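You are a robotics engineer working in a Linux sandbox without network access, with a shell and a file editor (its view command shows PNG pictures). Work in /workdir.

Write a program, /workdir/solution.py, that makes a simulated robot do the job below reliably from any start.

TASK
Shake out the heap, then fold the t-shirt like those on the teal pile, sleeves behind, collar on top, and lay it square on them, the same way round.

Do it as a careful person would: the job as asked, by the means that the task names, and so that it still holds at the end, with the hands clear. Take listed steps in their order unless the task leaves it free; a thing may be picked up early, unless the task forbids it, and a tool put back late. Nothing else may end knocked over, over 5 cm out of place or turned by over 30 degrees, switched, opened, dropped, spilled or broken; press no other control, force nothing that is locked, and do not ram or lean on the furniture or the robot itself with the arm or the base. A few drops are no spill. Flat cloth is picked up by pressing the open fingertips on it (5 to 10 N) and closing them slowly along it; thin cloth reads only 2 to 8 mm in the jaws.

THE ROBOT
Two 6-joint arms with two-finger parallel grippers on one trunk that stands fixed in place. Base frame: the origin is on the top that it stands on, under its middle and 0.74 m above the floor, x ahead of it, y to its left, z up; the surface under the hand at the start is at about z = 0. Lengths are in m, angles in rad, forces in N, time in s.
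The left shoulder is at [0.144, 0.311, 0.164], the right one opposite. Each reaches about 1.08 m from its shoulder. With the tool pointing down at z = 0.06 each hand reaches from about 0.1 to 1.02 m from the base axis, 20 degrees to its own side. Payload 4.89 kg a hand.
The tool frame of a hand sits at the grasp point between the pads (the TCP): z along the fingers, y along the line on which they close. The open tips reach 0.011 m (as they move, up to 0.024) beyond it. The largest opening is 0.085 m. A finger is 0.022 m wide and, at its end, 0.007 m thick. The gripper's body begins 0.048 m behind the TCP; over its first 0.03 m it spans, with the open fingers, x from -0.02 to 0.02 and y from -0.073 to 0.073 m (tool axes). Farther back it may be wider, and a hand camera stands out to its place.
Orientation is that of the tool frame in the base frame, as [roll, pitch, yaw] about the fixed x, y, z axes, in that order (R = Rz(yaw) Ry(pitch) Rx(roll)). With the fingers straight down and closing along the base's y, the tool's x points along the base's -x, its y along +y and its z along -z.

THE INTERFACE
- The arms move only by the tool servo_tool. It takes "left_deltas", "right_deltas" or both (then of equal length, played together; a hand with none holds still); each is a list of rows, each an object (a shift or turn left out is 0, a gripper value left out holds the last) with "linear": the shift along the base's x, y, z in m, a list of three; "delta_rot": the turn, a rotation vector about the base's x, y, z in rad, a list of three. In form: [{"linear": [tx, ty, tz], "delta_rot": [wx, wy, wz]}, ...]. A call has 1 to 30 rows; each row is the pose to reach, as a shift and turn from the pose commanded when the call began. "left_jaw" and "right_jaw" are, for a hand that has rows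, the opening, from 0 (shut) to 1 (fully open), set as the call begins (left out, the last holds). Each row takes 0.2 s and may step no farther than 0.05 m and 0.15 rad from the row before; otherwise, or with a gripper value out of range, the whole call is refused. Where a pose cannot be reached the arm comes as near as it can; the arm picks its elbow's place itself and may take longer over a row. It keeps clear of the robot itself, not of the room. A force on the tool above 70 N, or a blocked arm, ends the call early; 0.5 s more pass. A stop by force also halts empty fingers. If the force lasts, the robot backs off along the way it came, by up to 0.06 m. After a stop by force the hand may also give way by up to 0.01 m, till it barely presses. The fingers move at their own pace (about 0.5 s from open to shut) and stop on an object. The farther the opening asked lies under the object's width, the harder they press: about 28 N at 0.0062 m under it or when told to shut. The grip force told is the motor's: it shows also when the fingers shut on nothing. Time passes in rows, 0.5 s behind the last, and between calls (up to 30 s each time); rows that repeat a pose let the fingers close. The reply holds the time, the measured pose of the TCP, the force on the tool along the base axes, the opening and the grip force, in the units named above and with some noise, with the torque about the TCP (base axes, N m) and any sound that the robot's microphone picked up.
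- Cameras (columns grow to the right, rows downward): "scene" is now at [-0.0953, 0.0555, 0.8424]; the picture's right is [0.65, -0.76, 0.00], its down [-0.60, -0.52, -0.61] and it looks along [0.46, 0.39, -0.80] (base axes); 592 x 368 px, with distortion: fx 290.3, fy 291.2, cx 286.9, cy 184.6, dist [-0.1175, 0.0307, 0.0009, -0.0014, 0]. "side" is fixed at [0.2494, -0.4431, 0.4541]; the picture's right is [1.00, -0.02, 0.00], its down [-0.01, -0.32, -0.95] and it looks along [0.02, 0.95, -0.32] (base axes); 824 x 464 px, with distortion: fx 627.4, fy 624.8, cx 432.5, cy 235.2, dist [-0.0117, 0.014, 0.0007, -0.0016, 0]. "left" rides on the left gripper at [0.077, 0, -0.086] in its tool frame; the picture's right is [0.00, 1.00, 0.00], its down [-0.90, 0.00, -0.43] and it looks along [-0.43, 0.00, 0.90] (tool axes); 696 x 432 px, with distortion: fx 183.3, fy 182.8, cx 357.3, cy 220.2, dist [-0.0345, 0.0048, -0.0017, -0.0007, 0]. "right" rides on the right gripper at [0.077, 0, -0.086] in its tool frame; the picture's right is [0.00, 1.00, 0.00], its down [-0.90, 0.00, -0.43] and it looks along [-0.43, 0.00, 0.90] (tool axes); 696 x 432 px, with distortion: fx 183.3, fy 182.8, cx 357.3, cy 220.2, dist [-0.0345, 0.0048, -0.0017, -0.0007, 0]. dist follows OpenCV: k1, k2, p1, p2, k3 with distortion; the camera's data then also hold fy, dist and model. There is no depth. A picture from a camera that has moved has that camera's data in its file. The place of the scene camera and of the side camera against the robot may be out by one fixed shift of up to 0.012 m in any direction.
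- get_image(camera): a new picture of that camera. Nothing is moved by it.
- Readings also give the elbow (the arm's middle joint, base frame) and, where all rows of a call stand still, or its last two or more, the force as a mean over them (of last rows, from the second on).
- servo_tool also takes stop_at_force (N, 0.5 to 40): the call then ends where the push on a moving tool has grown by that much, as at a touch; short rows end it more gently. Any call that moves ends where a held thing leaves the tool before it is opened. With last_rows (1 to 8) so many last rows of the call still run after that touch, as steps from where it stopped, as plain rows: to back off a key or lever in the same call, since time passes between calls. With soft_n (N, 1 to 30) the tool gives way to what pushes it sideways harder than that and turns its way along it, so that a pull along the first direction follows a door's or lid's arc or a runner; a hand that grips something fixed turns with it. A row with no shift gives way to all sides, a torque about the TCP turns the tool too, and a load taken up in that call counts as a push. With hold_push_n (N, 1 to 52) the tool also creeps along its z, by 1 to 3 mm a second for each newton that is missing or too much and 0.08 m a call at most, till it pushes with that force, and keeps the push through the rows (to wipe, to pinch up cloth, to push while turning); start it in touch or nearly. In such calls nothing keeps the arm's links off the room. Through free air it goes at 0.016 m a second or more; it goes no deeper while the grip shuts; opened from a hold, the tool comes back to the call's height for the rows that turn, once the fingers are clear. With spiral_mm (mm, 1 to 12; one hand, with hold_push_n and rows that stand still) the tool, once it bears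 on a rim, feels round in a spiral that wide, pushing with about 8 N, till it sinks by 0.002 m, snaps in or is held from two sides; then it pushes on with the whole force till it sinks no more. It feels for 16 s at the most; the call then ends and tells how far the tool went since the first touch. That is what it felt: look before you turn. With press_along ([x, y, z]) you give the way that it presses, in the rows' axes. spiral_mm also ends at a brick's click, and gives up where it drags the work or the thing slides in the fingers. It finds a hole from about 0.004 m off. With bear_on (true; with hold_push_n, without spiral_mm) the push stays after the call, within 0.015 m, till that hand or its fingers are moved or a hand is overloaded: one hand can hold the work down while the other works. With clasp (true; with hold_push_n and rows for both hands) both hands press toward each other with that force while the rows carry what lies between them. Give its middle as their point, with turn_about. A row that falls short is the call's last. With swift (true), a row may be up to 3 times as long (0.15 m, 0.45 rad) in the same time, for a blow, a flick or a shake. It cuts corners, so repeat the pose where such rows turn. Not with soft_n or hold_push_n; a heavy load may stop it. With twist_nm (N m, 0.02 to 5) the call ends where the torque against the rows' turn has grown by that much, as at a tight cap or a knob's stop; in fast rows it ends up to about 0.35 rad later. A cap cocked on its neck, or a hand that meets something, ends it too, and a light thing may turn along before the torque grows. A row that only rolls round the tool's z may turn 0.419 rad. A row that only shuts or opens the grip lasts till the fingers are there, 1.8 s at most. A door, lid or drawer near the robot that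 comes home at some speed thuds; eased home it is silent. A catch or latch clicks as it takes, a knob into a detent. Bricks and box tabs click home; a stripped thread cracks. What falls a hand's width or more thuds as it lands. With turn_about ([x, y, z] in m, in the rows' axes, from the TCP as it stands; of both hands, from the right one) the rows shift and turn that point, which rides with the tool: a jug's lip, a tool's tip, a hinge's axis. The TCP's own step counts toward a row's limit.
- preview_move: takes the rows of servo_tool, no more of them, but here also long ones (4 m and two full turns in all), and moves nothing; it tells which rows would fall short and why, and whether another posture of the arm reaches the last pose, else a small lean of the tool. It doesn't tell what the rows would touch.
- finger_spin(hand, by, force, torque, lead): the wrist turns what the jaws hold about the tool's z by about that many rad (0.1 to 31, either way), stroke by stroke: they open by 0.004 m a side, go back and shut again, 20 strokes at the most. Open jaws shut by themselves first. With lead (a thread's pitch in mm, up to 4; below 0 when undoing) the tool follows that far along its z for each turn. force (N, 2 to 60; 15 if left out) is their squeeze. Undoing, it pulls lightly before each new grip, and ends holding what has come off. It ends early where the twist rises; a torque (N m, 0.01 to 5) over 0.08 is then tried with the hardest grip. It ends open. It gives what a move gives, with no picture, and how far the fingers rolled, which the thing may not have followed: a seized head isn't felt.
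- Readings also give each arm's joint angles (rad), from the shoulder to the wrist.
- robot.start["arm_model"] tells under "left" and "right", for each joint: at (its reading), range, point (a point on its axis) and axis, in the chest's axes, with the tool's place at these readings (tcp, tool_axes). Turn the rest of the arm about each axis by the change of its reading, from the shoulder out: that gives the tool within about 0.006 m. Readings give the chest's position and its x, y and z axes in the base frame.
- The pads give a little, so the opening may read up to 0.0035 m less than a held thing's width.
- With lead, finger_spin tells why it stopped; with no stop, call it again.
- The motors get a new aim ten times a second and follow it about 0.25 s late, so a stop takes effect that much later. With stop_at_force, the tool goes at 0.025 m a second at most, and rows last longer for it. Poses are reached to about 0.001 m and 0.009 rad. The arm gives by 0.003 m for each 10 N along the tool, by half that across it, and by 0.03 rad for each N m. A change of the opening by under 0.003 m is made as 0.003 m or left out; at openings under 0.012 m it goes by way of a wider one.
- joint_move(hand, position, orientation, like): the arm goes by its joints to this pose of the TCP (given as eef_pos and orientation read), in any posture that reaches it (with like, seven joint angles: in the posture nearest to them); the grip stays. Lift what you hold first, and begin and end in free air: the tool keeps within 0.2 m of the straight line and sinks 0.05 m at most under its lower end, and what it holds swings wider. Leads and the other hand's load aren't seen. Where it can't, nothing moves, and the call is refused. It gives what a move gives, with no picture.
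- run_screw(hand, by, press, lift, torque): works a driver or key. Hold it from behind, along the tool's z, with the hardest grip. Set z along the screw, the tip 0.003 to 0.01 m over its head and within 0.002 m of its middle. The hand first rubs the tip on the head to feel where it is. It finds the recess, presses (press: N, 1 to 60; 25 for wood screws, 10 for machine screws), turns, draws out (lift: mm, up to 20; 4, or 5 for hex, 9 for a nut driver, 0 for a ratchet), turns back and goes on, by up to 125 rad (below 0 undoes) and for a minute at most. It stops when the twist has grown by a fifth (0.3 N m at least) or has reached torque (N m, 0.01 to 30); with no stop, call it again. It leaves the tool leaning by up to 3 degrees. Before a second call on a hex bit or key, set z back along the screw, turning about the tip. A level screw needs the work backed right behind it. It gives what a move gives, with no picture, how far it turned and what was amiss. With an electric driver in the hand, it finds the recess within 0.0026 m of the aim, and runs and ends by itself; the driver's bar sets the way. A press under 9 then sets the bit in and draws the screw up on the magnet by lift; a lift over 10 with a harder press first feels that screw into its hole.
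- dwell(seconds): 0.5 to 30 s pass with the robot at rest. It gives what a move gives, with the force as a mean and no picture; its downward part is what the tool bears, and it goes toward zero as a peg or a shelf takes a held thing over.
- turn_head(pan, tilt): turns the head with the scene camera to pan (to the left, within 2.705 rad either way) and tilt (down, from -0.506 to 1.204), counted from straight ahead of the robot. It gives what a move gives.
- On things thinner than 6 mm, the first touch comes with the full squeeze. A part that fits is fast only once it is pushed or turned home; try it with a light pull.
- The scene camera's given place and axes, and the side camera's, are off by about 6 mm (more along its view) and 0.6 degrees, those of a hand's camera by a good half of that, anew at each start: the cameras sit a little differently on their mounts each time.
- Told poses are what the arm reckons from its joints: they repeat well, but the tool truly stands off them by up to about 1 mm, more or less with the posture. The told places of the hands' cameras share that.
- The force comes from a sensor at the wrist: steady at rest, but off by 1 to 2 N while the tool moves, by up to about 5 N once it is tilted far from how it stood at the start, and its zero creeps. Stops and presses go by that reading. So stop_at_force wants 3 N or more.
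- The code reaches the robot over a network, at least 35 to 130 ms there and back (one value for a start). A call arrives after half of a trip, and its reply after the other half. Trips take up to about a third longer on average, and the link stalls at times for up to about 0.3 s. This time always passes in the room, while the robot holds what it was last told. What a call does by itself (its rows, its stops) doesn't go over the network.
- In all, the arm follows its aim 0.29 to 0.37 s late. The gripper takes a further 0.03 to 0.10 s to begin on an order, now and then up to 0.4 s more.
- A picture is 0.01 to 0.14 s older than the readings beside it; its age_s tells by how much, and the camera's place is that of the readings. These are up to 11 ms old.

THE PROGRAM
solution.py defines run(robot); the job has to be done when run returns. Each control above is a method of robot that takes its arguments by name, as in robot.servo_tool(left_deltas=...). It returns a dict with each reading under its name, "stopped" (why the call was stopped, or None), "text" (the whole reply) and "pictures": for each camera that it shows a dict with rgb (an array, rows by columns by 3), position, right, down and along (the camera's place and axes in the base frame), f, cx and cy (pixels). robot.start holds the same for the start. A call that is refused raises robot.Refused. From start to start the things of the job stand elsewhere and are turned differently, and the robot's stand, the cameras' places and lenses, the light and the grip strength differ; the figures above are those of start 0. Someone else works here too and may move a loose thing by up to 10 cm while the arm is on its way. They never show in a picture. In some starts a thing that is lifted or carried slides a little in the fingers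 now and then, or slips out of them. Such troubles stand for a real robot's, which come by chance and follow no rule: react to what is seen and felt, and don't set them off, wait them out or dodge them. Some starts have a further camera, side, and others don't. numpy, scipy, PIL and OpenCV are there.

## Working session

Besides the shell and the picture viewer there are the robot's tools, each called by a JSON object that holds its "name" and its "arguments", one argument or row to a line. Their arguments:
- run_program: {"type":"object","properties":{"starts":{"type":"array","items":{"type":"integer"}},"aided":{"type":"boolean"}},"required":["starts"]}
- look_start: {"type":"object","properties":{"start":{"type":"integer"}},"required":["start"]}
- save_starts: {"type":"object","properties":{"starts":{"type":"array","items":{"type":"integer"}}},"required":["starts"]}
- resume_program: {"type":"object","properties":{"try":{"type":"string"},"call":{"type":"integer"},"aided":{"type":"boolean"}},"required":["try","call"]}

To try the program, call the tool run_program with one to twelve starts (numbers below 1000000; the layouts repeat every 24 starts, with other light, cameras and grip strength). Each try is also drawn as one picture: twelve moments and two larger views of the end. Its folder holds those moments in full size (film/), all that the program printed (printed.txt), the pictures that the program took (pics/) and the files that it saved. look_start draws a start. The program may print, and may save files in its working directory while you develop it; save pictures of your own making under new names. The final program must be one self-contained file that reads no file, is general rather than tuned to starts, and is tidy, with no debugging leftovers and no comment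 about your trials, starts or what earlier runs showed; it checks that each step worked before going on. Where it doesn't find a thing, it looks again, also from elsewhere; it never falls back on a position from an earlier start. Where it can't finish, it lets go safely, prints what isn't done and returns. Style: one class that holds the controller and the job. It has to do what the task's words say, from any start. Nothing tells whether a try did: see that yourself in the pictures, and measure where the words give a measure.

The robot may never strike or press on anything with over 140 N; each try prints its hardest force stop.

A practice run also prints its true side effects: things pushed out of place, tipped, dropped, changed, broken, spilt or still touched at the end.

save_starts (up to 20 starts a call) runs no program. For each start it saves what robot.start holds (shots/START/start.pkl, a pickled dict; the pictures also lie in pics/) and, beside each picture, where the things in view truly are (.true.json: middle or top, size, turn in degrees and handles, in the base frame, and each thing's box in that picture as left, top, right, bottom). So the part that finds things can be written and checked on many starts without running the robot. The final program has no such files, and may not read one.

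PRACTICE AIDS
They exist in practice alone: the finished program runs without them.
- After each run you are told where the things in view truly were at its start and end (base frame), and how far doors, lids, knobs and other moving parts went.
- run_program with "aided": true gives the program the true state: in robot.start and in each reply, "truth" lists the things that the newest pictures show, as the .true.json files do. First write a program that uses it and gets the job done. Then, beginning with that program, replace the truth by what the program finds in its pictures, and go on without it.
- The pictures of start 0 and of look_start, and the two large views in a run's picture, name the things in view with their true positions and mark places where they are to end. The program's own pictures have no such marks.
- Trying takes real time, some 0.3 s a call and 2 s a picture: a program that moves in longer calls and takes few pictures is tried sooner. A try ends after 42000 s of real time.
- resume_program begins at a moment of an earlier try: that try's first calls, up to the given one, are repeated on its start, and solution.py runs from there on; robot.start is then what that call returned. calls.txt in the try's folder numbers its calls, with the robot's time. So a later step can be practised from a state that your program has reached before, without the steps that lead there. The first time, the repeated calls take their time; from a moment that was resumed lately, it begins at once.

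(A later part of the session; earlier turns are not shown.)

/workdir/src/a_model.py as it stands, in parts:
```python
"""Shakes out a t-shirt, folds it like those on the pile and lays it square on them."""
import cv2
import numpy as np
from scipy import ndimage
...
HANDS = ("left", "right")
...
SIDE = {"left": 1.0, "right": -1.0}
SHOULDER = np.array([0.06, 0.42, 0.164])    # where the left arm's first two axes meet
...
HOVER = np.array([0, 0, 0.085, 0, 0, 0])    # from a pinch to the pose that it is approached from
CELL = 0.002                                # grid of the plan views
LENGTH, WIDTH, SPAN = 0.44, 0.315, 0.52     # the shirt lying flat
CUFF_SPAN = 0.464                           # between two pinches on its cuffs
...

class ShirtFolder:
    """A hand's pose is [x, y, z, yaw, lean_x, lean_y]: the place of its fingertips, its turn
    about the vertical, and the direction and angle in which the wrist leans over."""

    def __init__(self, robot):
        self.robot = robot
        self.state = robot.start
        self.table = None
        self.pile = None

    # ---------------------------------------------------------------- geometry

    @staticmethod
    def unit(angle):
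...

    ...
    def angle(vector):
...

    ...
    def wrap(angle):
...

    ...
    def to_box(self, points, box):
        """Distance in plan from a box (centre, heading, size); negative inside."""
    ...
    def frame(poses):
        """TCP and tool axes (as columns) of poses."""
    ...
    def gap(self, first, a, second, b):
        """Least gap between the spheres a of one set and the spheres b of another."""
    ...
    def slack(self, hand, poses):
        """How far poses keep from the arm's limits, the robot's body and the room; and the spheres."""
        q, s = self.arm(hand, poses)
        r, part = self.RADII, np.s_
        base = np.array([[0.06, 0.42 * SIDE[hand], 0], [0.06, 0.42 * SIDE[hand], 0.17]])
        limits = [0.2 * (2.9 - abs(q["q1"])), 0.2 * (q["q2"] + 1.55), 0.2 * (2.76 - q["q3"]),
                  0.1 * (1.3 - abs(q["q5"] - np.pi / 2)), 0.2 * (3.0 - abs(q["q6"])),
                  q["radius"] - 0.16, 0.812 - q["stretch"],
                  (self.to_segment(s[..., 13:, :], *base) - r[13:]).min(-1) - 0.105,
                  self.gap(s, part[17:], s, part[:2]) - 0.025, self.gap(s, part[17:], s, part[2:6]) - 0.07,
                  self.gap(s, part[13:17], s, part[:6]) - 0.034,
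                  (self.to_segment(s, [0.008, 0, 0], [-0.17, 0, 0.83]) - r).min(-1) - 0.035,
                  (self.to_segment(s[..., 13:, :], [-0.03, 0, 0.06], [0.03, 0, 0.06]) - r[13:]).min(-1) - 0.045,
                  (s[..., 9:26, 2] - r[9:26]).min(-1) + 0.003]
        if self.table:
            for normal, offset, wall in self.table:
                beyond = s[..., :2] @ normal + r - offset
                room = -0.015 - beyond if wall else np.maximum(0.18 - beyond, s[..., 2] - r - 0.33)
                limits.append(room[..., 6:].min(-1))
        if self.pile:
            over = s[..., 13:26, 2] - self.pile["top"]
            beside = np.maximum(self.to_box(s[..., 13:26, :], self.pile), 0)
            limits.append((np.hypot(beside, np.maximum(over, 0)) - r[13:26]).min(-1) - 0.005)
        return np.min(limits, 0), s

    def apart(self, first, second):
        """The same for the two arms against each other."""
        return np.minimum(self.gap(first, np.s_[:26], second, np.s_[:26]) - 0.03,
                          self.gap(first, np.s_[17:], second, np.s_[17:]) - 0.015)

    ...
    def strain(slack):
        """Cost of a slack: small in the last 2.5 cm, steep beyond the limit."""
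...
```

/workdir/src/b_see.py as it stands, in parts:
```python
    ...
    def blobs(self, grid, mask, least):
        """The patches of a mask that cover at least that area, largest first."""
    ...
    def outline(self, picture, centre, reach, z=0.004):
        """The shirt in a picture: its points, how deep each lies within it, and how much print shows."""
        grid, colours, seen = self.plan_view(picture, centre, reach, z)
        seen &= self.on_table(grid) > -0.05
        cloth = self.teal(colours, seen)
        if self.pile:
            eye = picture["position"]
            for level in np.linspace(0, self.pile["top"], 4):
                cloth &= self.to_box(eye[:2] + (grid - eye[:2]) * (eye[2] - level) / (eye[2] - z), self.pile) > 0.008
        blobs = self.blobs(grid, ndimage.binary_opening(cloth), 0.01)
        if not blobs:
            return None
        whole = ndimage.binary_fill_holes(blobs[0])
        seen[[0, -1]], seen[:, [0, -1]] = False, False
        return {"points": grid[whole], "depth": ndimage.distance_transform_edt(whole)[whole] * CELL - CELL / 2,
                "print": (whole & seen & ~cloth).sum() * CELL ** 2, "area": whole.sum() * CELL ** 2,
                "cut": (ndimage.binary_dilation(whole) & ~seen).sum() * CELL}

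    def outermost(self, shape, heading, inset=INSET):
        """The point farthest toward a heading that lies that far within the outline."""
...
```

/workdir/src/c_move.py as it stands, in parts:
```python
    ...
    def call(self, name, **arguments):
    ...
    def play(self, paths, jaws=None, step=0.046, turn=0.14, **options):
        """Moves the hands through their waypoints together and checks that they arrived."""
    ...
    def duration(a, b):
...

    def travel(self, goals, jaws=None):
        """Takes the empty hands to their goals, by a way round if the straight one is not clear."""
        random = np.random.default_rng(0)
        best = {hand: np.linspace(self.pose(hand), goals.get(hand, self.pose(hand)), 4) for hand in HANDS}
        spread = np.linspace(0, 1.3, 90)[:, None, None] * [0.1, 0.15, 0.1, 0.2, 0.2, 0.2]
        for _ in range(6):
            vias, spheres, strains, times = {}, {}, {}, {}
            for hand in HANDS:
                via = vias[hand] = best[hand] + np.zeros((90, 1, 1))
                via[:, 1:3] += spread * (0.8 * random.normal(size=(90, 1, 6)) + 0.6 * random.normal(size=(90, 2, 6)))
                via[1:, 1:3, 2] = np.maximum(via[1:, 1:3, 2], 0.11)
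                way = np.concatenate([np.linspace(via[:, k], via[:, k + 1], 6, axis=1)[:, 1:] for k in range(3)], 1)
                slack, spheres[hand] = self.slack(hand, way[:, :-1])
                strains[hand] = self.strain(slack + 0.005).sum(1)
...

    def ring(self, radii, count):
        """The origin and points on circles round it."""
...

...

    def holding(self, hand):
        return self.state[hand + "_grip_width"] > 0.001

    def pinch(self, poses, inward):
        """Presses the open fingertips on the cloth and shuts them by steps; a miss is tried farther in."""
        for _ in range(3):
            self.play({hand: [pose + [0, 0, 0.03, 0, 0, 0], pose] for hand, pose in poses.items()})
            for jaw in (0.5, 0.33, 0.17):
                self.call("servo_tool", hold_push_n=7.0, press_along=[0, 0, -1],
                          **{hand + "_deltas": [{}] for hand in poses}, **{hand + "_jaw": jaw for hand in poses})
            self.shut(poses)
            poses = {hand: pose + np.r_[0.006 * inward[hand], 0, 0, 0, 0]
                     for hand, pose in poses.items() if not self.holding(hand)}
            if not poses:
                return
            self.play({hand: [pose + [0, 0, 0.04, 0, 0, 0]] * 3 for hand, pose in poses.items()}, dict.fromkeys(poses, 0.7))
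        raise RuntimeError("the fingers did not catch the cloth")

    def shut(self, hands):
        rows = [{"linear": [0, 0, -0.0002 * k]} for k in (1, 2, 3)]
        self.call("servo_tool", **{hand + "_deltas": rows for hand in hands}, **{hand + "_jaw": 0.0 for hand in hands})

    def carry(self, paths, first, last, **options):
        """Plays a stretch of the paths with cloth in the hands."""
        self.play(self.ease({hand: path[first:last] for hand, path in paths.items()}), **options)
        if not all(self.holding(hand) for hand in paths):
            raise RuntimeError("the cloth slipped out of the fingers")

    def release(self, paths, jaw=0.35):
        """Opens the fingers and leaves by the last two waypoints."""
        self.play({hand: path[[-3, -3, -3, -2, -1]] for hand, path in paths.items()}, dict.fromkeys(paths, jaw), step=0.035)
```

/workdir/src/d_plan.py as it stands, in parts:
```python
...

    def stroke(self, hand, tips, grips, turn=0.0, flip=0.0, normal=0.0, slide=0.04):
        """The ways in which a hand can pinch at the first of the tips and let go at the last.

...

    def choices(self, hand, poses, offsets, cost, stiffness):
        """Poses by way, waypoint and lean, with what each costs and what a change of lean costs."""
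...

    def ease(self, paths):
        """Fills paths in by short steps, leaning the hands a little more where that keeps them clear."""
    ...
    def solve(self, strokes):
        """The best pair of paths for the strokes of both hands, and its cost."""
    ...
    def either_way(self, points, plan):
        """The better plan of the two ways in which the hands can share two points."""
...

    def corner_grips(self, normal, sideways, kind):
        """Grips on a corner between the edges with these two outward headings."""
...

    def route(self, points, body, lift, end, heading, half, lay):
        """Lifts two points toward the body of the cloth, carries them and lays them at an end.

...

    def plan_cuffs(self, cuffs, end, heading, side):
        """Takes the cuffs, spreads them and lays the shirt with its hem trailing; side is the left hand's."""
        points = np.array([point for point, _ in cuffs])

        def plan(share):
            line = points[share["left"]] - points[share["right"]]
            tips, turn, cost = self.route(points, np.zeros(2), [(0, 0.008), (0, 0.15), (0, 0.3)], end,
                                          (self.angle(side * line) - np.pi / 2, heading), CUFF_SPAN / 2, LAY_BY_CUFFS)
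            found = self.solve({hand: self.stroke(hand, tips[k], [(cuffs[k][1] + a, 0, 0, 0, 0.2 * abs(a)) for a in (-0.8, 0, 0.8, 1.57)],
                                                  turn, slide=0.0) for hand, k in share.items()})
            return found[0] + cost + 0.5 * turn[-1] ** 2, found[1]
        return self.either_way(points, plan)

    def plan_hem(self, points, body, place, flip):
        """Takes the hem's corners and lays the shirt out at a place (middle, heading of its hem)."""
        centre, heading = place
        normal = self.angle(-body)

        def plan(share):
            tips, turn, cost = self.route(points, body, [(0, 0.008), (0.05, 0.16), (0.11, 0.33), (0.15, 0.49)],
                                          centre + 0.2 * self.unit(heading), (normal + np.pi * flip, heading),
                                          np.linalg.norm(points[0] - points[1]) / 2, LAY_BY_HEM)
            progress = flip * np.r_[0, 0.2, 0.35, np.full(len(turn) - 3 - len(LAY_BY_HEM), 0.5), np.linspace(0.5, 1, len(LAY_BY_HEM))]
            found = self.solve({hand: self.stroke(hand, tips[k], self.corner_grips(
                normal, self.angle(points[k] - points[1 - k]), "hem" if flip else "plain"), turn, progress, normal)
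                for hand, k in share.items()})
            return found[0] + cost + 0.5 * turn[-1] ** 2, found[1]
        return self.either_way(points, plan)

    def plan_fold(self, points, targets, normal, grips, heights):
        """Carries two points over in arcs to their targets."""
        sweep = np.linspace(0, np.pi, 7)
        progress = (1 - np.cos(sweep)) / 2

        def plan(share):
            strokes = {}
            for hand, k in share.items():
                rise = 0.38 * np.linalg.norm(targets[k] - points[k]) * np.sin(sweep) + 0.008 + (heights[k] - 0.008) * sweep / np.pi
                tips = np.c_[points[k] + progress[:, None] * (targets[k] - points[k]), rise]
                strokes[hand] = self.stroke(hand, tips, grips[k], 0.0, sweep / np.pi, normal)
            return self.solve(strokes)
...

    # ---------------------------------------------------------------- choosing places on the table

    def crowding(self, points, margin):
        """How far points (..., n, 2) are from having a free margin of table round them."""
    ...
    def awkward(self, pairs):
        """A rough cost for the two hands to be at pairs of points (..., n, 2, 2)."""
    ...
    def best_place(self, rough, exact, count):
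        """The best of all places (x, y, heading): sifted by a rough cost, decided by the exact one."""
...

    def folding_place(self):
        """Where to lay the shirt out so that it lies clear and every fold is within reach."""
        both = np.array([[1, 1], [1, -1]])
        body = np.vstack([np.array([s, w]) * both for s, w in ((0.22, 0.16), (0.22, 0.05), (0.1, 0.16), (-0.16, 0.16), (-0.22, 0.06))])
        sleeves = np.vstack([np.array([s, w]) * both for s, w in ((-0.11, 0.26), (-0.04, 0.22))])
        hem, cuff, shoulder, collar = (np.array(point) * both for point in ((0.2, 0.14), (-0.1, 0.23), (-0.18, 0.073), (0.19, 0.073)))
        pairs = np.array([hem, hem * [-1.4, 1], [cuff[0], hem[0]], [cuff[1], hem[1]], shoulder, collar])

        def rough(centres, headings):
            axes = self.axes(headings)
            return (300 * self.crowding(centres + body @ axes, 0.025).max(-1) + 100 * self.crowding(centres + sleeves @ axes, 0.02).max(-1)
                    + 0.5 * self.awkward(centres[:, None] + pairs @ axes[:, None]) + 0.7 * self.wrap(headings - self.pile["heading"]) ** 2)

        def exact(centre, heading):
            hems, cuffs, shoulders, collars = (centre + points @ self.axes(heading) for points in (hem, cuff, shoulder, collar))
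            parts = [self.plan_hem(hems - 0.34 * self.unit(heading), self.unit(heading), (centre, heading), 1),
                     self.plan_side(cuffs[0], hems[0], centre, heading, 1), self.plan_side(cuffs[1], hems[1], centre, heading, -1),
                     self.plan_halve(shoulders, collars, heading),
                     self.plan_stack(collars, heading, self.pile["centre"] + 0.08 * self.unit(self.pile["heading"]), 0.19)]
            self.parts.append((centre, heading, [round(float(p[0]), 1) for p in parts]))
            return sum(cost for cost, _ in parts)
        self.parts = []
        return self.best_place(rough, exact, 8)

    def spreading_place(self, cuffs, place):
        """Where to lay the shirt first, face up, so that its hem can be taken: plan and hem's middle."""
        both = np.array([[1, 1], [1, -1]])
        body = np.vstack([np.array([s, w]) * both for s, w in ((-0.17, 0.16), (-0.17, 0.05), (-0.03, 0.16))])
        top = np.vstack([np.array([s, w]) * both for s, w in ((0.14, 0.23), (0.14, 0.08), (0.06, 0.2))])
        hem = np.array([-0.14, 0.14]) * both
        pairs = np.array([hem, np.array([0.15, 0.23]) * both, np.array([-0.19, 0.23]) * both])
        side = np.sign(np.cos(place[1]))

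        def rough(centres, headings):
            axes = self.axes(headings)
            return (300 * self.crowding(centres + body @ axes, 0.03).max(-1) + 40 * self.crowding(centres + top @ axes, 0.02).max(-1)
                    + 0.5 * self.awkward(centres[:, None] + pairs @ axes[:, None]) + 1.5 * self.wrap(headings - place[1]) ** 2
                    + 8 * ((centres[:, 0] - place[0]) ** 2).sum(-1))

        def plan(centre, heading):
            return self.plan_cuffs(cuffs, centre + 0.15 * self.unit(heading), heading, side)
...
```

View /workdir/view/a.png

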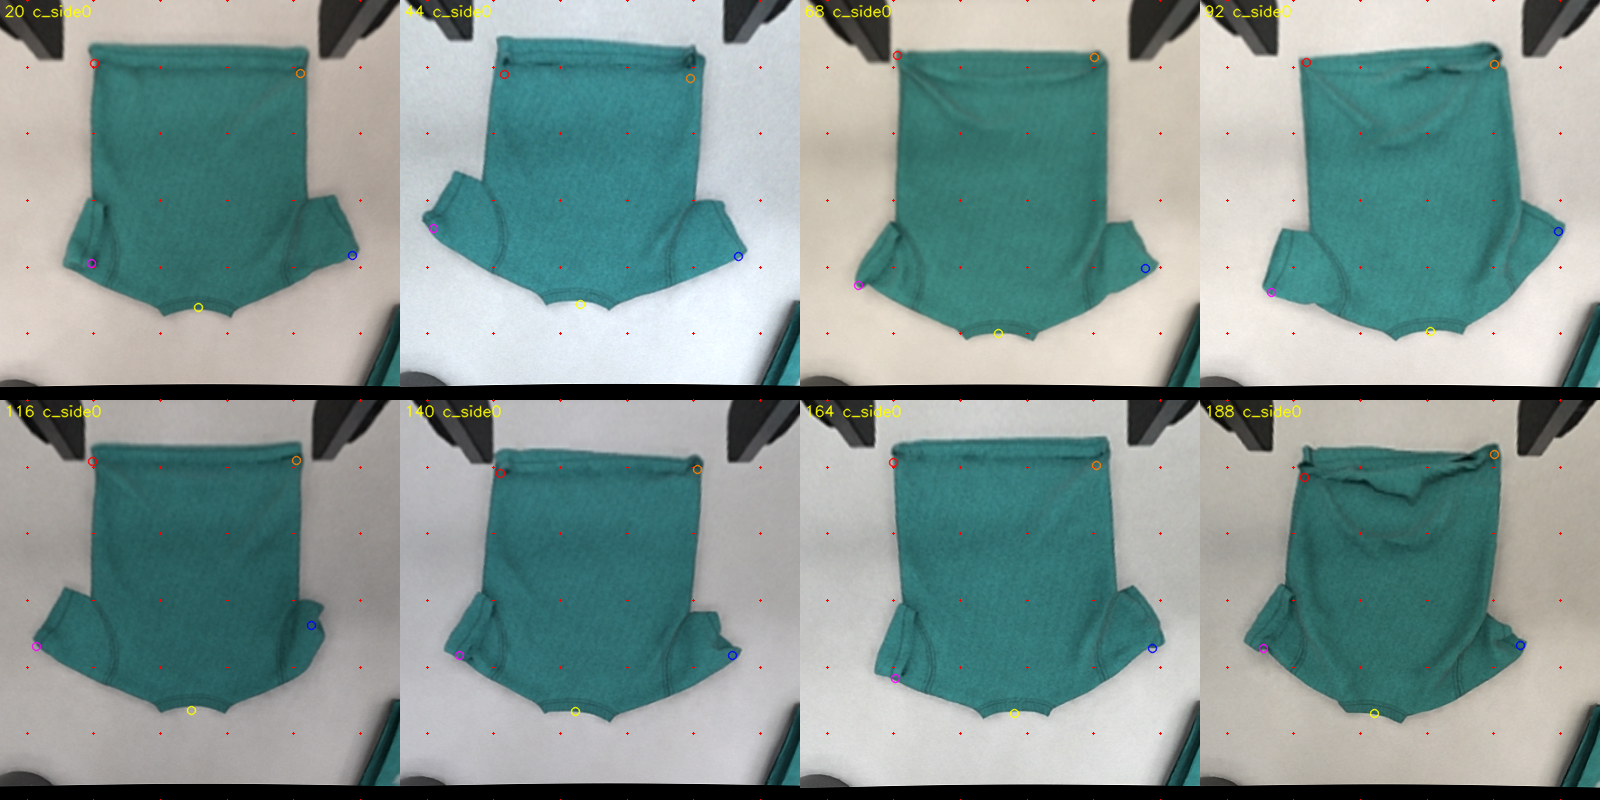

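```bash
cd /workdir && mkdir -p old && cp -r src old/src021 && python3 - <<'EOF'
import re
p='src/a_model.py'; s=open(p).read()
a=s.index('LENGTH, WIDTH'); b=s.index('class ShirtFolder')
s=s[:a]+'''WIDTH = 0.315                               # the shirt's body lying flat
CUFF_SPAN = 0.42                            # between two pinches on its cuffs, with a little slack
INSET = 0.019                               # from an edge of the cloth to its pinch
TOUCH = -0.002                              # height of the tips' pose where open fingers bear on cloth
FOOTINGS = (((0.06, 0.42), 0.075), ((0.06, -0.42), 0.075), ((0.0, 0.0), 0.06))  # the robot on the table
BEND = np.array([0.012, 0.005])             # cloth that a side fold takes up at the sleeve and at the hem

# Ways up and down for hanging cloth, as (distance along the way, height).
LIFT_BY_HEM = ((0, TOUCH), (0.05, 0.16), (0.11, 0.33), (0.15, 0.49))
LIFT_BY_SHOULDERS = ((0, TOUCH), (0.04, 0.12), (0.13, 0.28), (0.2, 0.40))
LAY_BY_CUFFS = ((-0.34, 0.40), (-0.34, 0.29), (-0.22, 0.17), (-0.11, 0.105), (0, 0.04))
LAY_BY_HEM = ((-0.47, 0.49), (-0.47, 0.43), (-0.33, 0.27), (-0.235, 0.185), (-0.14, 0.10), (-0.04, 0.03), (0, 0.012))
DRAPE_TILT = np.array([0.6, 0.6, 0.6, 0.6, 0.7, 0.8, 0.95, 1.0])

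V = {"hem": "plain", "half": 0.092, "depth": 0.02, "lift": False, "taper": 0.0}


'''+s[b:]
s=s.replace('''        self.pile = None

''','''        self.pile = None
        self.paths = None

''',1)
s=s.replace('''                  (s[..., 9:26, 2] - r[9:26]).min(-1) + 0.003]
''','''                  (s[..., 9:26, 2] - r[9:26]).min(-1) + 0.003]
        hanging = s[..., :9, :] - poses[..., None, :3]
        hanging[..., 2] = np.maximum(hanging[..., 2], 0)
        limits.append((np.linalg.norm(hanging, axis=-1) - r[:9]).min(-1) - 0.03)
''')
s=s.replace('''            limits.append((np.hypot(beside, np.maximum(over, 0)) - r[13:26]).min(-1) - 0.005)
''','''            limits.append((np.hypot(beside, np.maximum(over, 0)) - r[13:26]).min(-1) - 0.005)
            limits.append(np.maximum(self.to_box(poses, self.pile) - 0.04, 5 * (poses[..., 2] - self.pile["top"]) + 0.04))
''')
s=s.replace('''        return np.minimum(self.gap(first, np.s_[:26], second, np.s_[:26]) - 0.03,
                          self.gap(first, np.s_[17:], second, np.s_[17:]) - 0.015)''','''        return np.min([self.gap(first, np.s_[:21], second, np.s_[:]) - 0.034, self.gap(first, np.s_[21:], second, np.s_[:21]) - 0.034,
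                       2 * self.gap(first, np.s_[21:], second, np.s_[21:]) - 0.016], 0)''')
open(p,'w').write(s)

p='src/b_see.py'; s=open(p).read()
s=s.replace('''        whole = ndimage.binary_fill_holes(blobs[0])
        seen[[0, -1]], seen[:, [0, -1]] = False, False
        return {"points": grid[whole], "depth": ndimage.distance_transform_edt(whole)[whole] * CELL - CELL / 2,
                "print": (whole & seen & ~cloth).sum() * CELL ** 2, "area": whole.sum() * CELL ** 2,
                "cut": (ndimage.binary_dilation(whole) & ~seen).sum() * CELL}
''','''        whole = ndimage.binary_fill_holes(blobs[0])
        bridged = cv2.morphologyEx(whole.astype("u1"), cv2.MORPH_CLOSE, cv2.getStructuringElement(cv2.MORPH_ELLIPSE, (13, 13)))
        printed = ndimage.binary_fill_holes(bridged) & seen & ~cloth
        seen[[0, -1]], seen[:, [0, -1]] = False, False
        return {"points": grid[whole], "depth": ndimage.distance_transform_edt(whole)[whole] * CELL - CELL / 2,
                "print": printed.sum() * CELL ** 2, "cut": (ndimage.binary_dilation(whole) & ~seen).sum() * CELL}
''')
s+='''
    def find_hem(self, shape, expected):
        """The end of an outline that is most like the lower body: its heading, and how like, up to 1."""
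        def likeness(heading):
            local = shape["points"] @ self.axes(heading).T
            band = local[local[:, 0] > np.percentile(local[:, 0], 99) - 0.14, 1]
            inside = abs(band - np.median(band)) < WIDTH / 2
            return inside.sum() / (0.143 * WIDTH / CELL ** 2 + (~inside).sum())
        heading = max(np.arange(-np.pi, np.pi, 0.04), key=lambda h: likeness(h) + 0.04 * np.cos(h - expected))
        return heading, likeness(heading)

    def centre_line(self, shape, heading):
        """The flat shirt's middle, heading and length, from its side edges and the points of its collar."""
        for _ in range(2):
            local = shape["points"] @ self.axes(heading).T
            stations = np.percentile(local[:, 0], 99) - np.arange(0.05, 0.17, 0.02)
            edges = np.array([np.percentile(local[abs(local[:, 0] - s) < 0.005, 1], (0, 100)) for s in stations])
            lower = np.array([stations.mean(), np.median(edges.mean(1))]) @ self.axes(heading)
            heading += np.polyfit(stations, edges.mean(1), 1)[0]
        local = (shape["points"] - lower) @ self.axes(heading).T
        tips = [local[np.where(abs(local[:, 1] - sign * 0.05) < 0.04, 0.2 * sign * local[:, 1] - local[:, 0], -1).argmax()]
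                for sign in (1, -1)]
        neck = lower + np.mean(tips, 0) @ self.axes(heading)
        length = np.percentile(local[:, 0], 99.5) - np.mean(tips, 0)[0]
        heading = self.angle(lower - neck)
        return neck + length / 2 * self.unit(heading), heading, length

    def find_shoulders(self, shape, strip):
        """The pinches on the side edges of the folded strip, just below its shoulders."""
        axes = self.axes(strip["heading"])
        local = (shape["points"] - strip["centre"]) @ axes.T
        level = local[abs(local[:, 0] - local[:, 0].min() - 0.05) < 0.008, 1]
        sides = np.array([level.max() - INSET, level.min() + INSET])
        along = max(local[abs(local[:, 1] - side) < 0.003, 0].min() for side in sides) + V["depth"]
        return strip["centre"] + np.c_[[along, along], sides] @ axes
'''
open(p,'w').write(s)

p='src/c_move.py'; s=open(p).read()
a=s.index('    def travel('); b=s.index('    def ring(')
s=s[:a]+'''    def way_round(self, goals, seed):
        """Waypoints that take both hands to their goals with room to spare on the way."""
        random = np.random.default_rng(seed)
        best = {hand: np.linspace(self.pose(hand), goals.get(hand, self.pose(hand)), 4) for hand in HANDS}
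        spread = np.linspace(0, 1.3, 90)[:, None, None] * [0.1, 0.15, 0.1, 0.2, 0.2, 0.2]
        share = np.arange(1, 21) / 21
        spare = np.minimum(0.12 * np.minimum(share, 1 - share) - 0.008, 0.012)
        for _ in range(8):
            vias, spheres, strains, times, least = {}, {}, {}, {}, []
            for hand in HANDS:
                via = vias[hand] = best[hand] + np.zeros((90, 1, 1))
                via[:, 1:3] += spread * (0.8 * random.normal(size=(90, 1, 6)) + 0.6 * random.normal(size=(90, 2, 6)))
                via[1:, 1:3, 2] = np.maximum(via[1:, 1:3, 2], 0.11)
                way = np.concatenate([np.linspace(via[:, k], via[:, k + 1], 8, axis=1)[:, 1:] for k in range(3)], 1)
                slack, spheres[hand] = self.slack(hand, way[:, :-1])
                strains[hand] = self.strain(slack + 0.003).sum(1)
                times[hand] = 2 * self.duration(via[:, :-1], via[:, 1:]).sum(1)
                least.append(slack[0].min() + 0.003)
            left, right = (np.r_[0, np.argsort(strains[hand] + times[hand])[:20]] for hand in HANDS)
            apart = self.apart(spheres["left"][left, None], spheres["right"][None, right]) - spare
            if min(*least, apart[0, 0].min()) > 0:
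                break
            cost = (strains["left"] + times["left"])[left, None] + (strains["right"] + times["right"])[right] + self.strain(apart).sum(-1)
            i, j = np.unravel_index(cost.argmin(), cost.shape)
            best = {"left": vias["left"][left[i]], "right": vias["right"][right[j]]}
        return {hand: via[1:] for hand, via in best.items()}

    def travel(self, goals, jaws=None):
        """Takes the empty hands to their goals; if they are held up, they back off and try another way."""
        before = {hand: self.pose(hand) for hand in HANDS}
        for attempt in range(3):
            try:
                return self.play(self.way_round({**before, **goals}, attempt), jaws, step=0.09, turn=0.28, swift=True)
            except RuntimeError:
                if attempt == 2:
                    raise

'''+s[b:]
s=s.replace("goals.get(hand, self.pose(hand)), 4)","goals[hand], 4)").replace("if they are held up, they back off and try another way","if they are held up, they try another way")
a=s.index('    def holding(')
s=s[:a]+'''    def holding(self, hand):
        return 0.001 < self.state[hand + "_grip_width"] < 0.018

    def pinch(self, poses, inward):
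        """Presses the open fingertips on the cloth and shuts them by steps; a miss is tried farther in."""
        for _ in range(3):
            self.play({hand: [pose + [0, 0, 0.02, 0, 0, 0], pose] for hand, pose in poses.items()})
            for jaw in (0.5, 0.33, 0.17):
                self.call("servo_tool", hold_push_n=7.0, press_along=[0, 0, -1],
                          **{hand + "_deltas": [{}] for hand in poses}, **{hand + "_jaw": jaw for hand in poses})
            rows = [{}] * 3 + [{"linear": [0, 0, 0.012]}] if V["lift"] else [{}]
            self.call("servo_tool", **{hand + "_deltas": rows for hand in poses}, **{hand + "_jaw": 0.0 for hand in poses})
            poses = {hand: pose + np.r_[0.006 * inward[hand], 0, 0, 0, 0]
                     for hand, pose in poses.items() if not self.holding(hand)}
            if not poses:
                return
            self.play({hand: [pose + [0, 0, 0.04, 0, 0, 0]] * 3 for hand, pose in poses.items()}, dict.fromkeys(poses, 0.7))
        raise RuntimeError("the fingers did not catch the cloth")

    def carry(self, first, last):
        """Plays a stretch of the planned paths with cloth in the hands."""
        self.play(self.ease({hand: path[first:last] for hand, path in self.paths.items()}))
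        if not all(self.holding(hand) for hand in HANDS):
            raise RuntimeError("the cloth slipped out of the fingers")

    def release(self):
        """Opens the fingers and leaves by the last two waypoints."""
        paths, self.paths = self.paths, None
        self.play({hand: path[[-3, -3, -2, -1]] for hand, path in paths.items()}, dict.fromkeys(HANDS, 0.3))

    def let_go(self):
        """Takes what the hands still hold to the nearer end of their paths, opens them and lifts them."""
        paths, self.paths = self.paths, None
        with suppress(RuntimeError, self.robot.Refused):
            if paths and any(self.holding(hand) for hand in HANDS):
                here = sum(np.linalg.norm((path - self.pose(hand))[1:-2, :3], axis=1) for hand, path in paths.items()).argmin() + 1
                rest = np.s_[here:0:-1] if 2 * here < len(paths["left"]) - 1 else np.s_[here:-2]
                self.play(self.ease({hand: path[rest] + [0, 0, 0.015, 0, 0, 0] for hand, path in paths.items()}))
        with suppress(RuntimeError, self.robot.Refused):
            self.play({hand: [self.pose(hand)] * 3 + [self.pose(hand) + HOVER] for hand in HANDS}, dict.fromkeys(HANDS, 0.5))
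'''
open(p,'w').write(s)
p='src/a_model.py'; s=open(p).read(); s=s.replace('import cv2\n','from contextlib import suppress\n\nimport cv2\n',1); open(p,'w').write(s)

p='src/d_plan.py'; s=open(p).read()
a=s.index('    def stroke('); b=s.index('    def choices(')
s=s[:a]+'''    def stroke(self, hand, tips, grips, turn=0.0, toward=0.0, tilt=0.0, roll=0.06):
        """The ways in which a hand can pinch at the first of the tips and let go at the last.

        A grip is (heading from the pinch to the cloth's edge, cost): the fingers close along it, the
        outer one lower by roll. On the way the hand turns by turn, and should lean by tilt toward
        a heading that turns with it. A way begins above the pinch and ends drawn back and lifted."""
        turn, tilt = (np.broadcast_to(x, len(tips)) for x in (turn, tilt))
        azimuth = self.angle(tips[0, :2] - SHOULDER[:2] * [1, SIDE[hand]]) + 0.3 * SIDE[hand]
        ways, costs, axes = [], [], []
        for outward, cost in grips:
            for yaw in outward + np.pi * np.arange(-4.5, 5):
                if abs(yaw + turn[[0, -1]] - azimuth).max() < 3.5:
                    lean = tilt[:, None] * self.unit(toward + turn) + roll * self.unit(outward + turn)
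                    ways.append(np.c_[tips, yaw + turn, lean])
                    costs.append(cost + 0.03 * abs(yaw - azimuth))
                    axes.append(self.axes(outward))
        ways, axes = np.array(ways), np.array(axes)
        leans = self.ring((0.2, 0.42, 0.68, 0.95), 8)
        poses = np.repeat(ways[:, :, None], len(leans), 2)
        poses[..., 4:] += leans
        at_pinch = np.array([(roll + more, pitch) for pitch in np.linspace(-0.625, 0.625, 11) for more in (-0.08, 0, 0.1)])
        poses[:, 0, :, 4:] = at_pinch @ axes
        poses[:, 0, :, 2] += 0.011 * abs(at_pinch[:, 1]) + 0.03 * np.maximum(abs(at_pinch[:, 0]) - 0.06, 0)
        offsets = poses[..., 4:] - ways[:, :, None, 4:]
        cost = np.r_[2.0, [0.3] * (len(tips) - 2), 2.5][:, None] * (offsets ** 2).sum(-1)
        cost[:, 0] += np.array(costs)[:, None] + 40 * (at_pinch[:, 0] - roll) ** 2
        back = poses[:, -1:].copy()
        back[..., :3] -= 0.04 * self.frame(back)[1][..., 2]
        ends = [0, *range(len(tips)), -1, -1]
        return self.choices(hand, np.concatenate([poses[:, :1] + HOVER, poses, back, back + HOVER], 1), offsets[:, ends],
                            np.pad(cost, ((0, 0), (1, 2), (0, 0))), np.r_[20, [1.5] * (len(tips) - 1), 40, 3])

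'''+s[b:]
a=s.index('    def corner_grips('); b=s.index('    def route(')
s=s[:a]+s[b:]
a=s.index('    def plan_cuffs('); b=s.index('    # ---------------------------------------------------------------- choosing places')
s=s[:a]+'''    def plan_cuffs(self, cuffs, end, heading, side):
        """Takes the cuffs, spreads them and lays the shirt with its hem trailing; side is the left hand's."""
        points = np.array([point for point, _ in cuffs])

        def plan(share):
            line = points[share["left"]] - points[share["right"]]
            tips, turn, cost = self.route(points, np.zeros(2), [(0, 0.002), (0, 0.15), (0, 0.3)], end,
                                          (self.angle(side * line) - np.pi / 2, heading), CUFF_SPAN / 2, LAY_BY_CUFFS)
            found = self.solve({hand: self.stroke(hand, tips[k], [(cuffs[k][1] + a, 0.15 * abs(a)) for a in (-0.8, 0, 0.8, 1.57)], turn)
                                for hand, k in share.items()})
            return found[0] + cost + 0.5 * turn[-1] ** 2, found[1]
        return self.either_way(points, plan)

    def plan_hem(self, points, outward, place):
        """Takes the hem's corners and lays the shirt on its other face at a place (middle, heading of its hem)."""
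        centre, heading = place

        def plan(share):
            tips, turn, cost = self.route(points, -self.unit(outward), LIFT_BY_HEM, centre + 0.19 * self.unit(heading),
                                          (outward + np.pi, heading), np.linalg.norm(points[0] - points[1]) / 2 + 0.002, LAY_BY_HEM)
            if V["hem"] == "across":
                tilt = np.r_[0.45, 0.1, -0.2, np.full(len(turn) - 3 - len(LAY_BY_HEM), -0.4), np.linspace(-0.5, -0.9, len(LAY_BY_HEM))]
                found = self.solve({hand: self.stroke(hand, tips[k], [(self.angle(points[k] - points[1 - k]), 0)], turn, outward, tilt)
                                    for hand, k in share.items()})
            else:
                found = self.solve({hand: self.stroke(hand, tips[k], [(outward, 0)], turn) for hand, k in share.items()})
            return found[0] + cost + 0.5 * turn[-1] ** 2, found[1]
        return self.either_way(points, plan)

    def plan_side(self, sleeve, corner, middle, heading, sign):
        """Folds a side and its sleeve over the back in two arcs, along a line that leaves the pile's width."""
        normal = heading + sign * np.pi / 2
        points, out = np.array([sleeve, corner]), self.unit(normal)
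        beyond = np.maximum((points - middle) @ out - V["half"] + [0, V["taper"]], 0.01)
        sweep = np.linspace(0, np.pi, 7)
        grips = [[(normal + a, 1.2 * abs(a)) for a in (-0.6, 0, 0.6)], [(normal, 0), (normal - sign * 0.6, 1.2)]]

        def plan(share):
            strokes = {}
            for hand, k in share.items():
                inward = beyond[k] - (beyond[k] - BEND[k] * sweep / np.pi) * np.cos(sweep)
                tips = np.c_[points[k] - inward[:, None] * out, 0.003 + 0.75 * beyond[k] * np.sin(sweep) + 0.012 * sweep / np.pi]
                tips[0, 2] = TOUCH
                strokes[hand] = self.stroke(hand, tips, grips[k], 0.0, normal, -0.6 * sweep / np.pi)
            return self.solve(strokes)
        return self.either_way(points, plan)

    def plan_stack(self, points, heading, length):
        """Hangs the strip by its shoulders over the pile, lays its lower half there and the upper half back over it."""
        pile = self.pile
        hem, touch = length - 1.5 * pile["size"][0] - 0.008, length - 0.045
        line = np.array([(hem, touch + 0.06), (hem - 0.005, touch), (hem - 0.035, touch - 0.04), (-0.127, 0.19),
                         (-0.077, 0.18), (-0.027, 0.15), (0.023, 0.095), (0.058, 0.02)]) + [0, pile["top"]]

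        def lay(bent):
            """The tips keep behind the line in which the cloth hangs, as it leaves the fingers forward."""
            return line - np.c_[0.072 * np.sin(np.pi / 4 - np.minimum(bent, 1.2) / 2), 0 * bent]

        def plan(share):
            tips, turn, cost = self.route(points, self.unit(heading), LIFT_BY_SHOULDERS + ((0.22, line[0, 1]),), pile["centre"],
                                          (heading, pile["heading"]), np.linalg.norm(points[0] - points[1]) / 2 + 0.002,
                                          lay(0.5 + DRAPE_TILT))
            tilt = np.r_[-0.5, -0.2, 0.1, np.full(len(turn) - 3 - len(line), 0.4), DRAPE_TILT]
            total, paths = self.solve({hand: self.stroke(hand, tips[k], [(self.angle(points[k] - points[1 - k]), 0)], turn, heading, tilt, 0.15)
                                       for hand, k in share.items()})
            ahead, laying = self.unit(pile["heading"]), np.s_[-2 - len(line):]
            bent = np.mean([path[laying, 4:][:-2] @ ahead - path[1, 4:] @ self.unit(heading) for path in paths.values()], 0)
            shift = (lay(bent) - lay(0.5 + DRAPE_TILT))[:, :1] * ahead
            for path in paths.values():
                path[laying, :2] += shift[[*range(len(line)), -1, -1]]
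            return total + cost + 0.2 * turn[-1] ** 2, paths
        return self.either_way(points, plan)

'''+s[b:]
a=s.index('    def folding_place(')
s=s[:a]+'''    def folding_place(self):
        """Where to lay the shirt out so that it lies clear and every fold is within reach."""
        both = np.array([[1, 1], [1, -1]])
        body = np.vstack([np.array([s, w]) * both for s, w in ((0.21, 0.16), (0.21, 0.05), (0.1, 0.16), (-0.16, 0.16), (-0.22, 0.06))])
        sleeves = np.vstack([np.array([s, w]) * both for s, w in ((-0.11, 0.26), (-0.04, 0.22))])
        hem, cuff, shoulder = (np.array(point) * both for point in ((0.19, 0.14), (-0.1, 0.22), (-0.165, 0.066)))
        pairs = np.array([hem, hem * [-1.4, 1], [cuff[0], hem[0]], [cuff[1], hem[1]], shoulder])

        def rough(centres, headings):
            axes = self.axes(headings)
            return (300 * self.crowding(centres + body @ axes, 0.025).max(-1) + 100 * self.crowding(centres + sleeves @ axes, 0.03).max(-1)
                    + 0.5 * self.awkward(centres[:, None] + pairs @ axes[:, None]) + 0.7 * self.wrap(headings - self.pile["heading"]) ** 2)

        def exact(centre, heading):
            hems, cuffs, shoulders = (centre + points @ self.axes(heading) for points in (hem, cuff, shoulder))
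            parts = [self.plan_hem(hems - 0.33 * self.unit(heading), heading + np.pi, (centre, heading)),
                     self.plan_side(cuffs[0], hems[0], centre, heading, 1), self.plan_side(cuffs[1], hems[1], centre, heading, -1),
                     self.plan_stack(shoulders, heading, 0.41)]
            self.parts.append((centre, heading, [round(float(p[0]), 1) for p in parts]))
            return sum(cost for cost, _ in parts)
        self.parts = []
        return self.best_place(rough, exact, 8)

    def spreading_place(self, cuffs, place):
        """Where to lay the shirt by its cuffs so that its hem can be taken: the plan and the place."""
        both = np.array([[1, 1], [1, -1]])
        body = np.vstack([np.array([s, w]) * both for s, w in ((-0.17, 0.16), (-0.17, 0.05), (-0.03, 0.16))])
        top = np.vstack([np.array([s, w]) * both for s, w in ((0.14, 0.22), (0.14, 0.08), (0.06, 0.2))])
        hem = np.array([-0.14, 0.14]) * both
        pairs = np.array([hem, np.array([0.15, 0.21]) * both, np.array([-0.19, 0.21]) * both])
        side = np.sign(np.cos(place[1]))

        def rough(centres, headings):
            axes = self.axes(headings)
            return (300 * self.crowding(centres + body @ axes, 0.04).max(-1) + 40 * self.crowding(centres + top @ axes, 0.02).max(-1)
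                    + 0.5 * self.awkward(centres[:, None] + pairs @ axes[:, None]) + 1.5 * self.wrap(headings - place[1]) ** 2
                    + 8 * ((centres[:, 0] - place[0]) ** 2).sum(-1))

        def plan(centre, heading):
            return self.plan_cuffs(cuffs, centre + 0.15 * self.unit(heading), heading, side)

        def exact(centre, heading):
            parts = [plan(centre, heading), self.plan_hem(centre + hem @ self.axes(heading), heading + np.pi, place)]
            self.parts.append((centre, heading, [round(float(p[0]), 1) for p in parts]))
            return sum(cost for cost, _ in parts)
        self.parts = []
        centre, heading = self.best_place(rough, exact, 6)
        return plan(centre, heading), (centre, heading)
'''
open(p,'w').write(s)
EOF
cat tools/off.py tools/plans.py tools/allplans.sh
```

```text
import sys,glob,pickle,time; sys.path.insert(0,'/workdir/tools')
import numpy as np, cv2
from mosaic import sdir, load, mosaic, montage
np.set_printoptions(precision=3,suppress=True,linewidth=200)
NS={}; exec(compile(''.join(open(f).read() for f in sorted(glob.glob('/workdir/src/[a-y]_*.py'))),'sol','exec'),NS); SF=NS['ShirtFolder']
from scipy.spatial.transform import Rotation
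def setpose(s,h,pose):
    pose=np.array(pose,float); P,R=s.frame(pose); q,_=s.arm(h,pose)
    s.state[h+'_eef_pos']=P.tolist(); s.state[h+'_orientation']=Rotation.from_matrix(R).as_euler('xyz').tolist()
    s.state[h+'_joint angles']=[float(q['q1']),0,0,0,0,0,float(q['q6'])]
class Fake:
    def __init__(s): s.start={}; s.next=None
    def get_image(s,camera): return {'pictures':{camera:s.next}}
def parked():
    s=SF(Fake()); setpose(s,'left',[.42,.45,.396,0,0,0]); setpose(s,'right',[.42,-.45,.396,0,0,0]); return s
def pic(s,f,cam): s.robot.next=load(f)[0]; return s.picture(cam)
def survey(s,i): return [pic(s,sdir(i)+'/%s.pkl'%f,f[3:]) for f in ('00_scene','01_scene','02_scene','03_left','04_right')]
from off import *
L=pickle.load(open('/workdir/tools/layouts.pkl','rb'))
for i in map(int,sys.argv[1:]):
    s=parked(); s.table=L[i]['table']; s.pile=L[i]['pile']; t=time.time()
    place=s.folding_place(); b=[p for p in s.parts if np.allclose(p[0],place[0]) and p[1]==place[1]][0]
    o='%d %s %.0f tot %.1f %s rough %.1f rank %d | '%(i,place[0],np.degrees(place[1]),s.costs[0][0],b[2],s.costs[0][0]-sum(b[2]),s.costs[0][1])
    c=L[i]['cuffs']; a=s.angle(c[1]-c[0]); cuffs=[(c[0],a+2.62),(c[1],a)]
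    (cost,paths),p1=s.spreading_place(cuffs,place); b=[p for p in s.parts if np.allclose(p[0],p1[0]) and p[1]==p1[1]][0]
    print(o,p1[0],'%.0f'%np.degrees(p1[1]),b[2],'rough %.1f'%(s.costs[0][0]-sum(b[2])),'rank',s.costs[0][1],'%.0fs'%(time.time()-t),flush=True)
    im=mosaic(i,(-0.3,0.9),(-0.8,0.8),0.004)[...,::-1].copy(); f=lambda P:np.round(np.c_[(0.8-P[:,1])/0.004,(0.9-P[:,0])/0.004]).astype('i4')
    half=np.array([(0.22,0.157),(-0.04,0.157),(-0.03,0.215),(-0.11,0.26),(-0.22,0.05)]); T=np.vstack([half,half[::-1]*[1,-1]])
    cv2.polylines(im,[f(place[0]+T@s.axes(place[1]))],True,(0,0,255),1)
    half=np.array([(-0.16,0.157),(0.07,0.157),(0.15,0.25)]); T=np.vstack([half,half[::-1]*[1,-1]])
    cv2.polylines(im,[f(p1[0]+T@s.axes(p1[1]))],True,(0,255,255),1)
    cv2.imwrite('/tmp/plan%d.png'%i,im)
export OMP_NUM_THREADS=1 OPENBLAS_NUM_THREADS=1
cd /workdir; tools/py tools/plans.py $(seq 0 11) > /tmp/p0 & tools/py tools/plans.py $(seq 12 23) > /tmp/p1; wait; cat /tmp/p0 /tmp/p1
tools/py -c "
from off import *
cv2.imwrite('/workdir/view/a.png',montage([cv2.imread('/tmp/plan%d.png'%i) for i in range(24)],6,320,[str(i) for i in range(24)]))"
```

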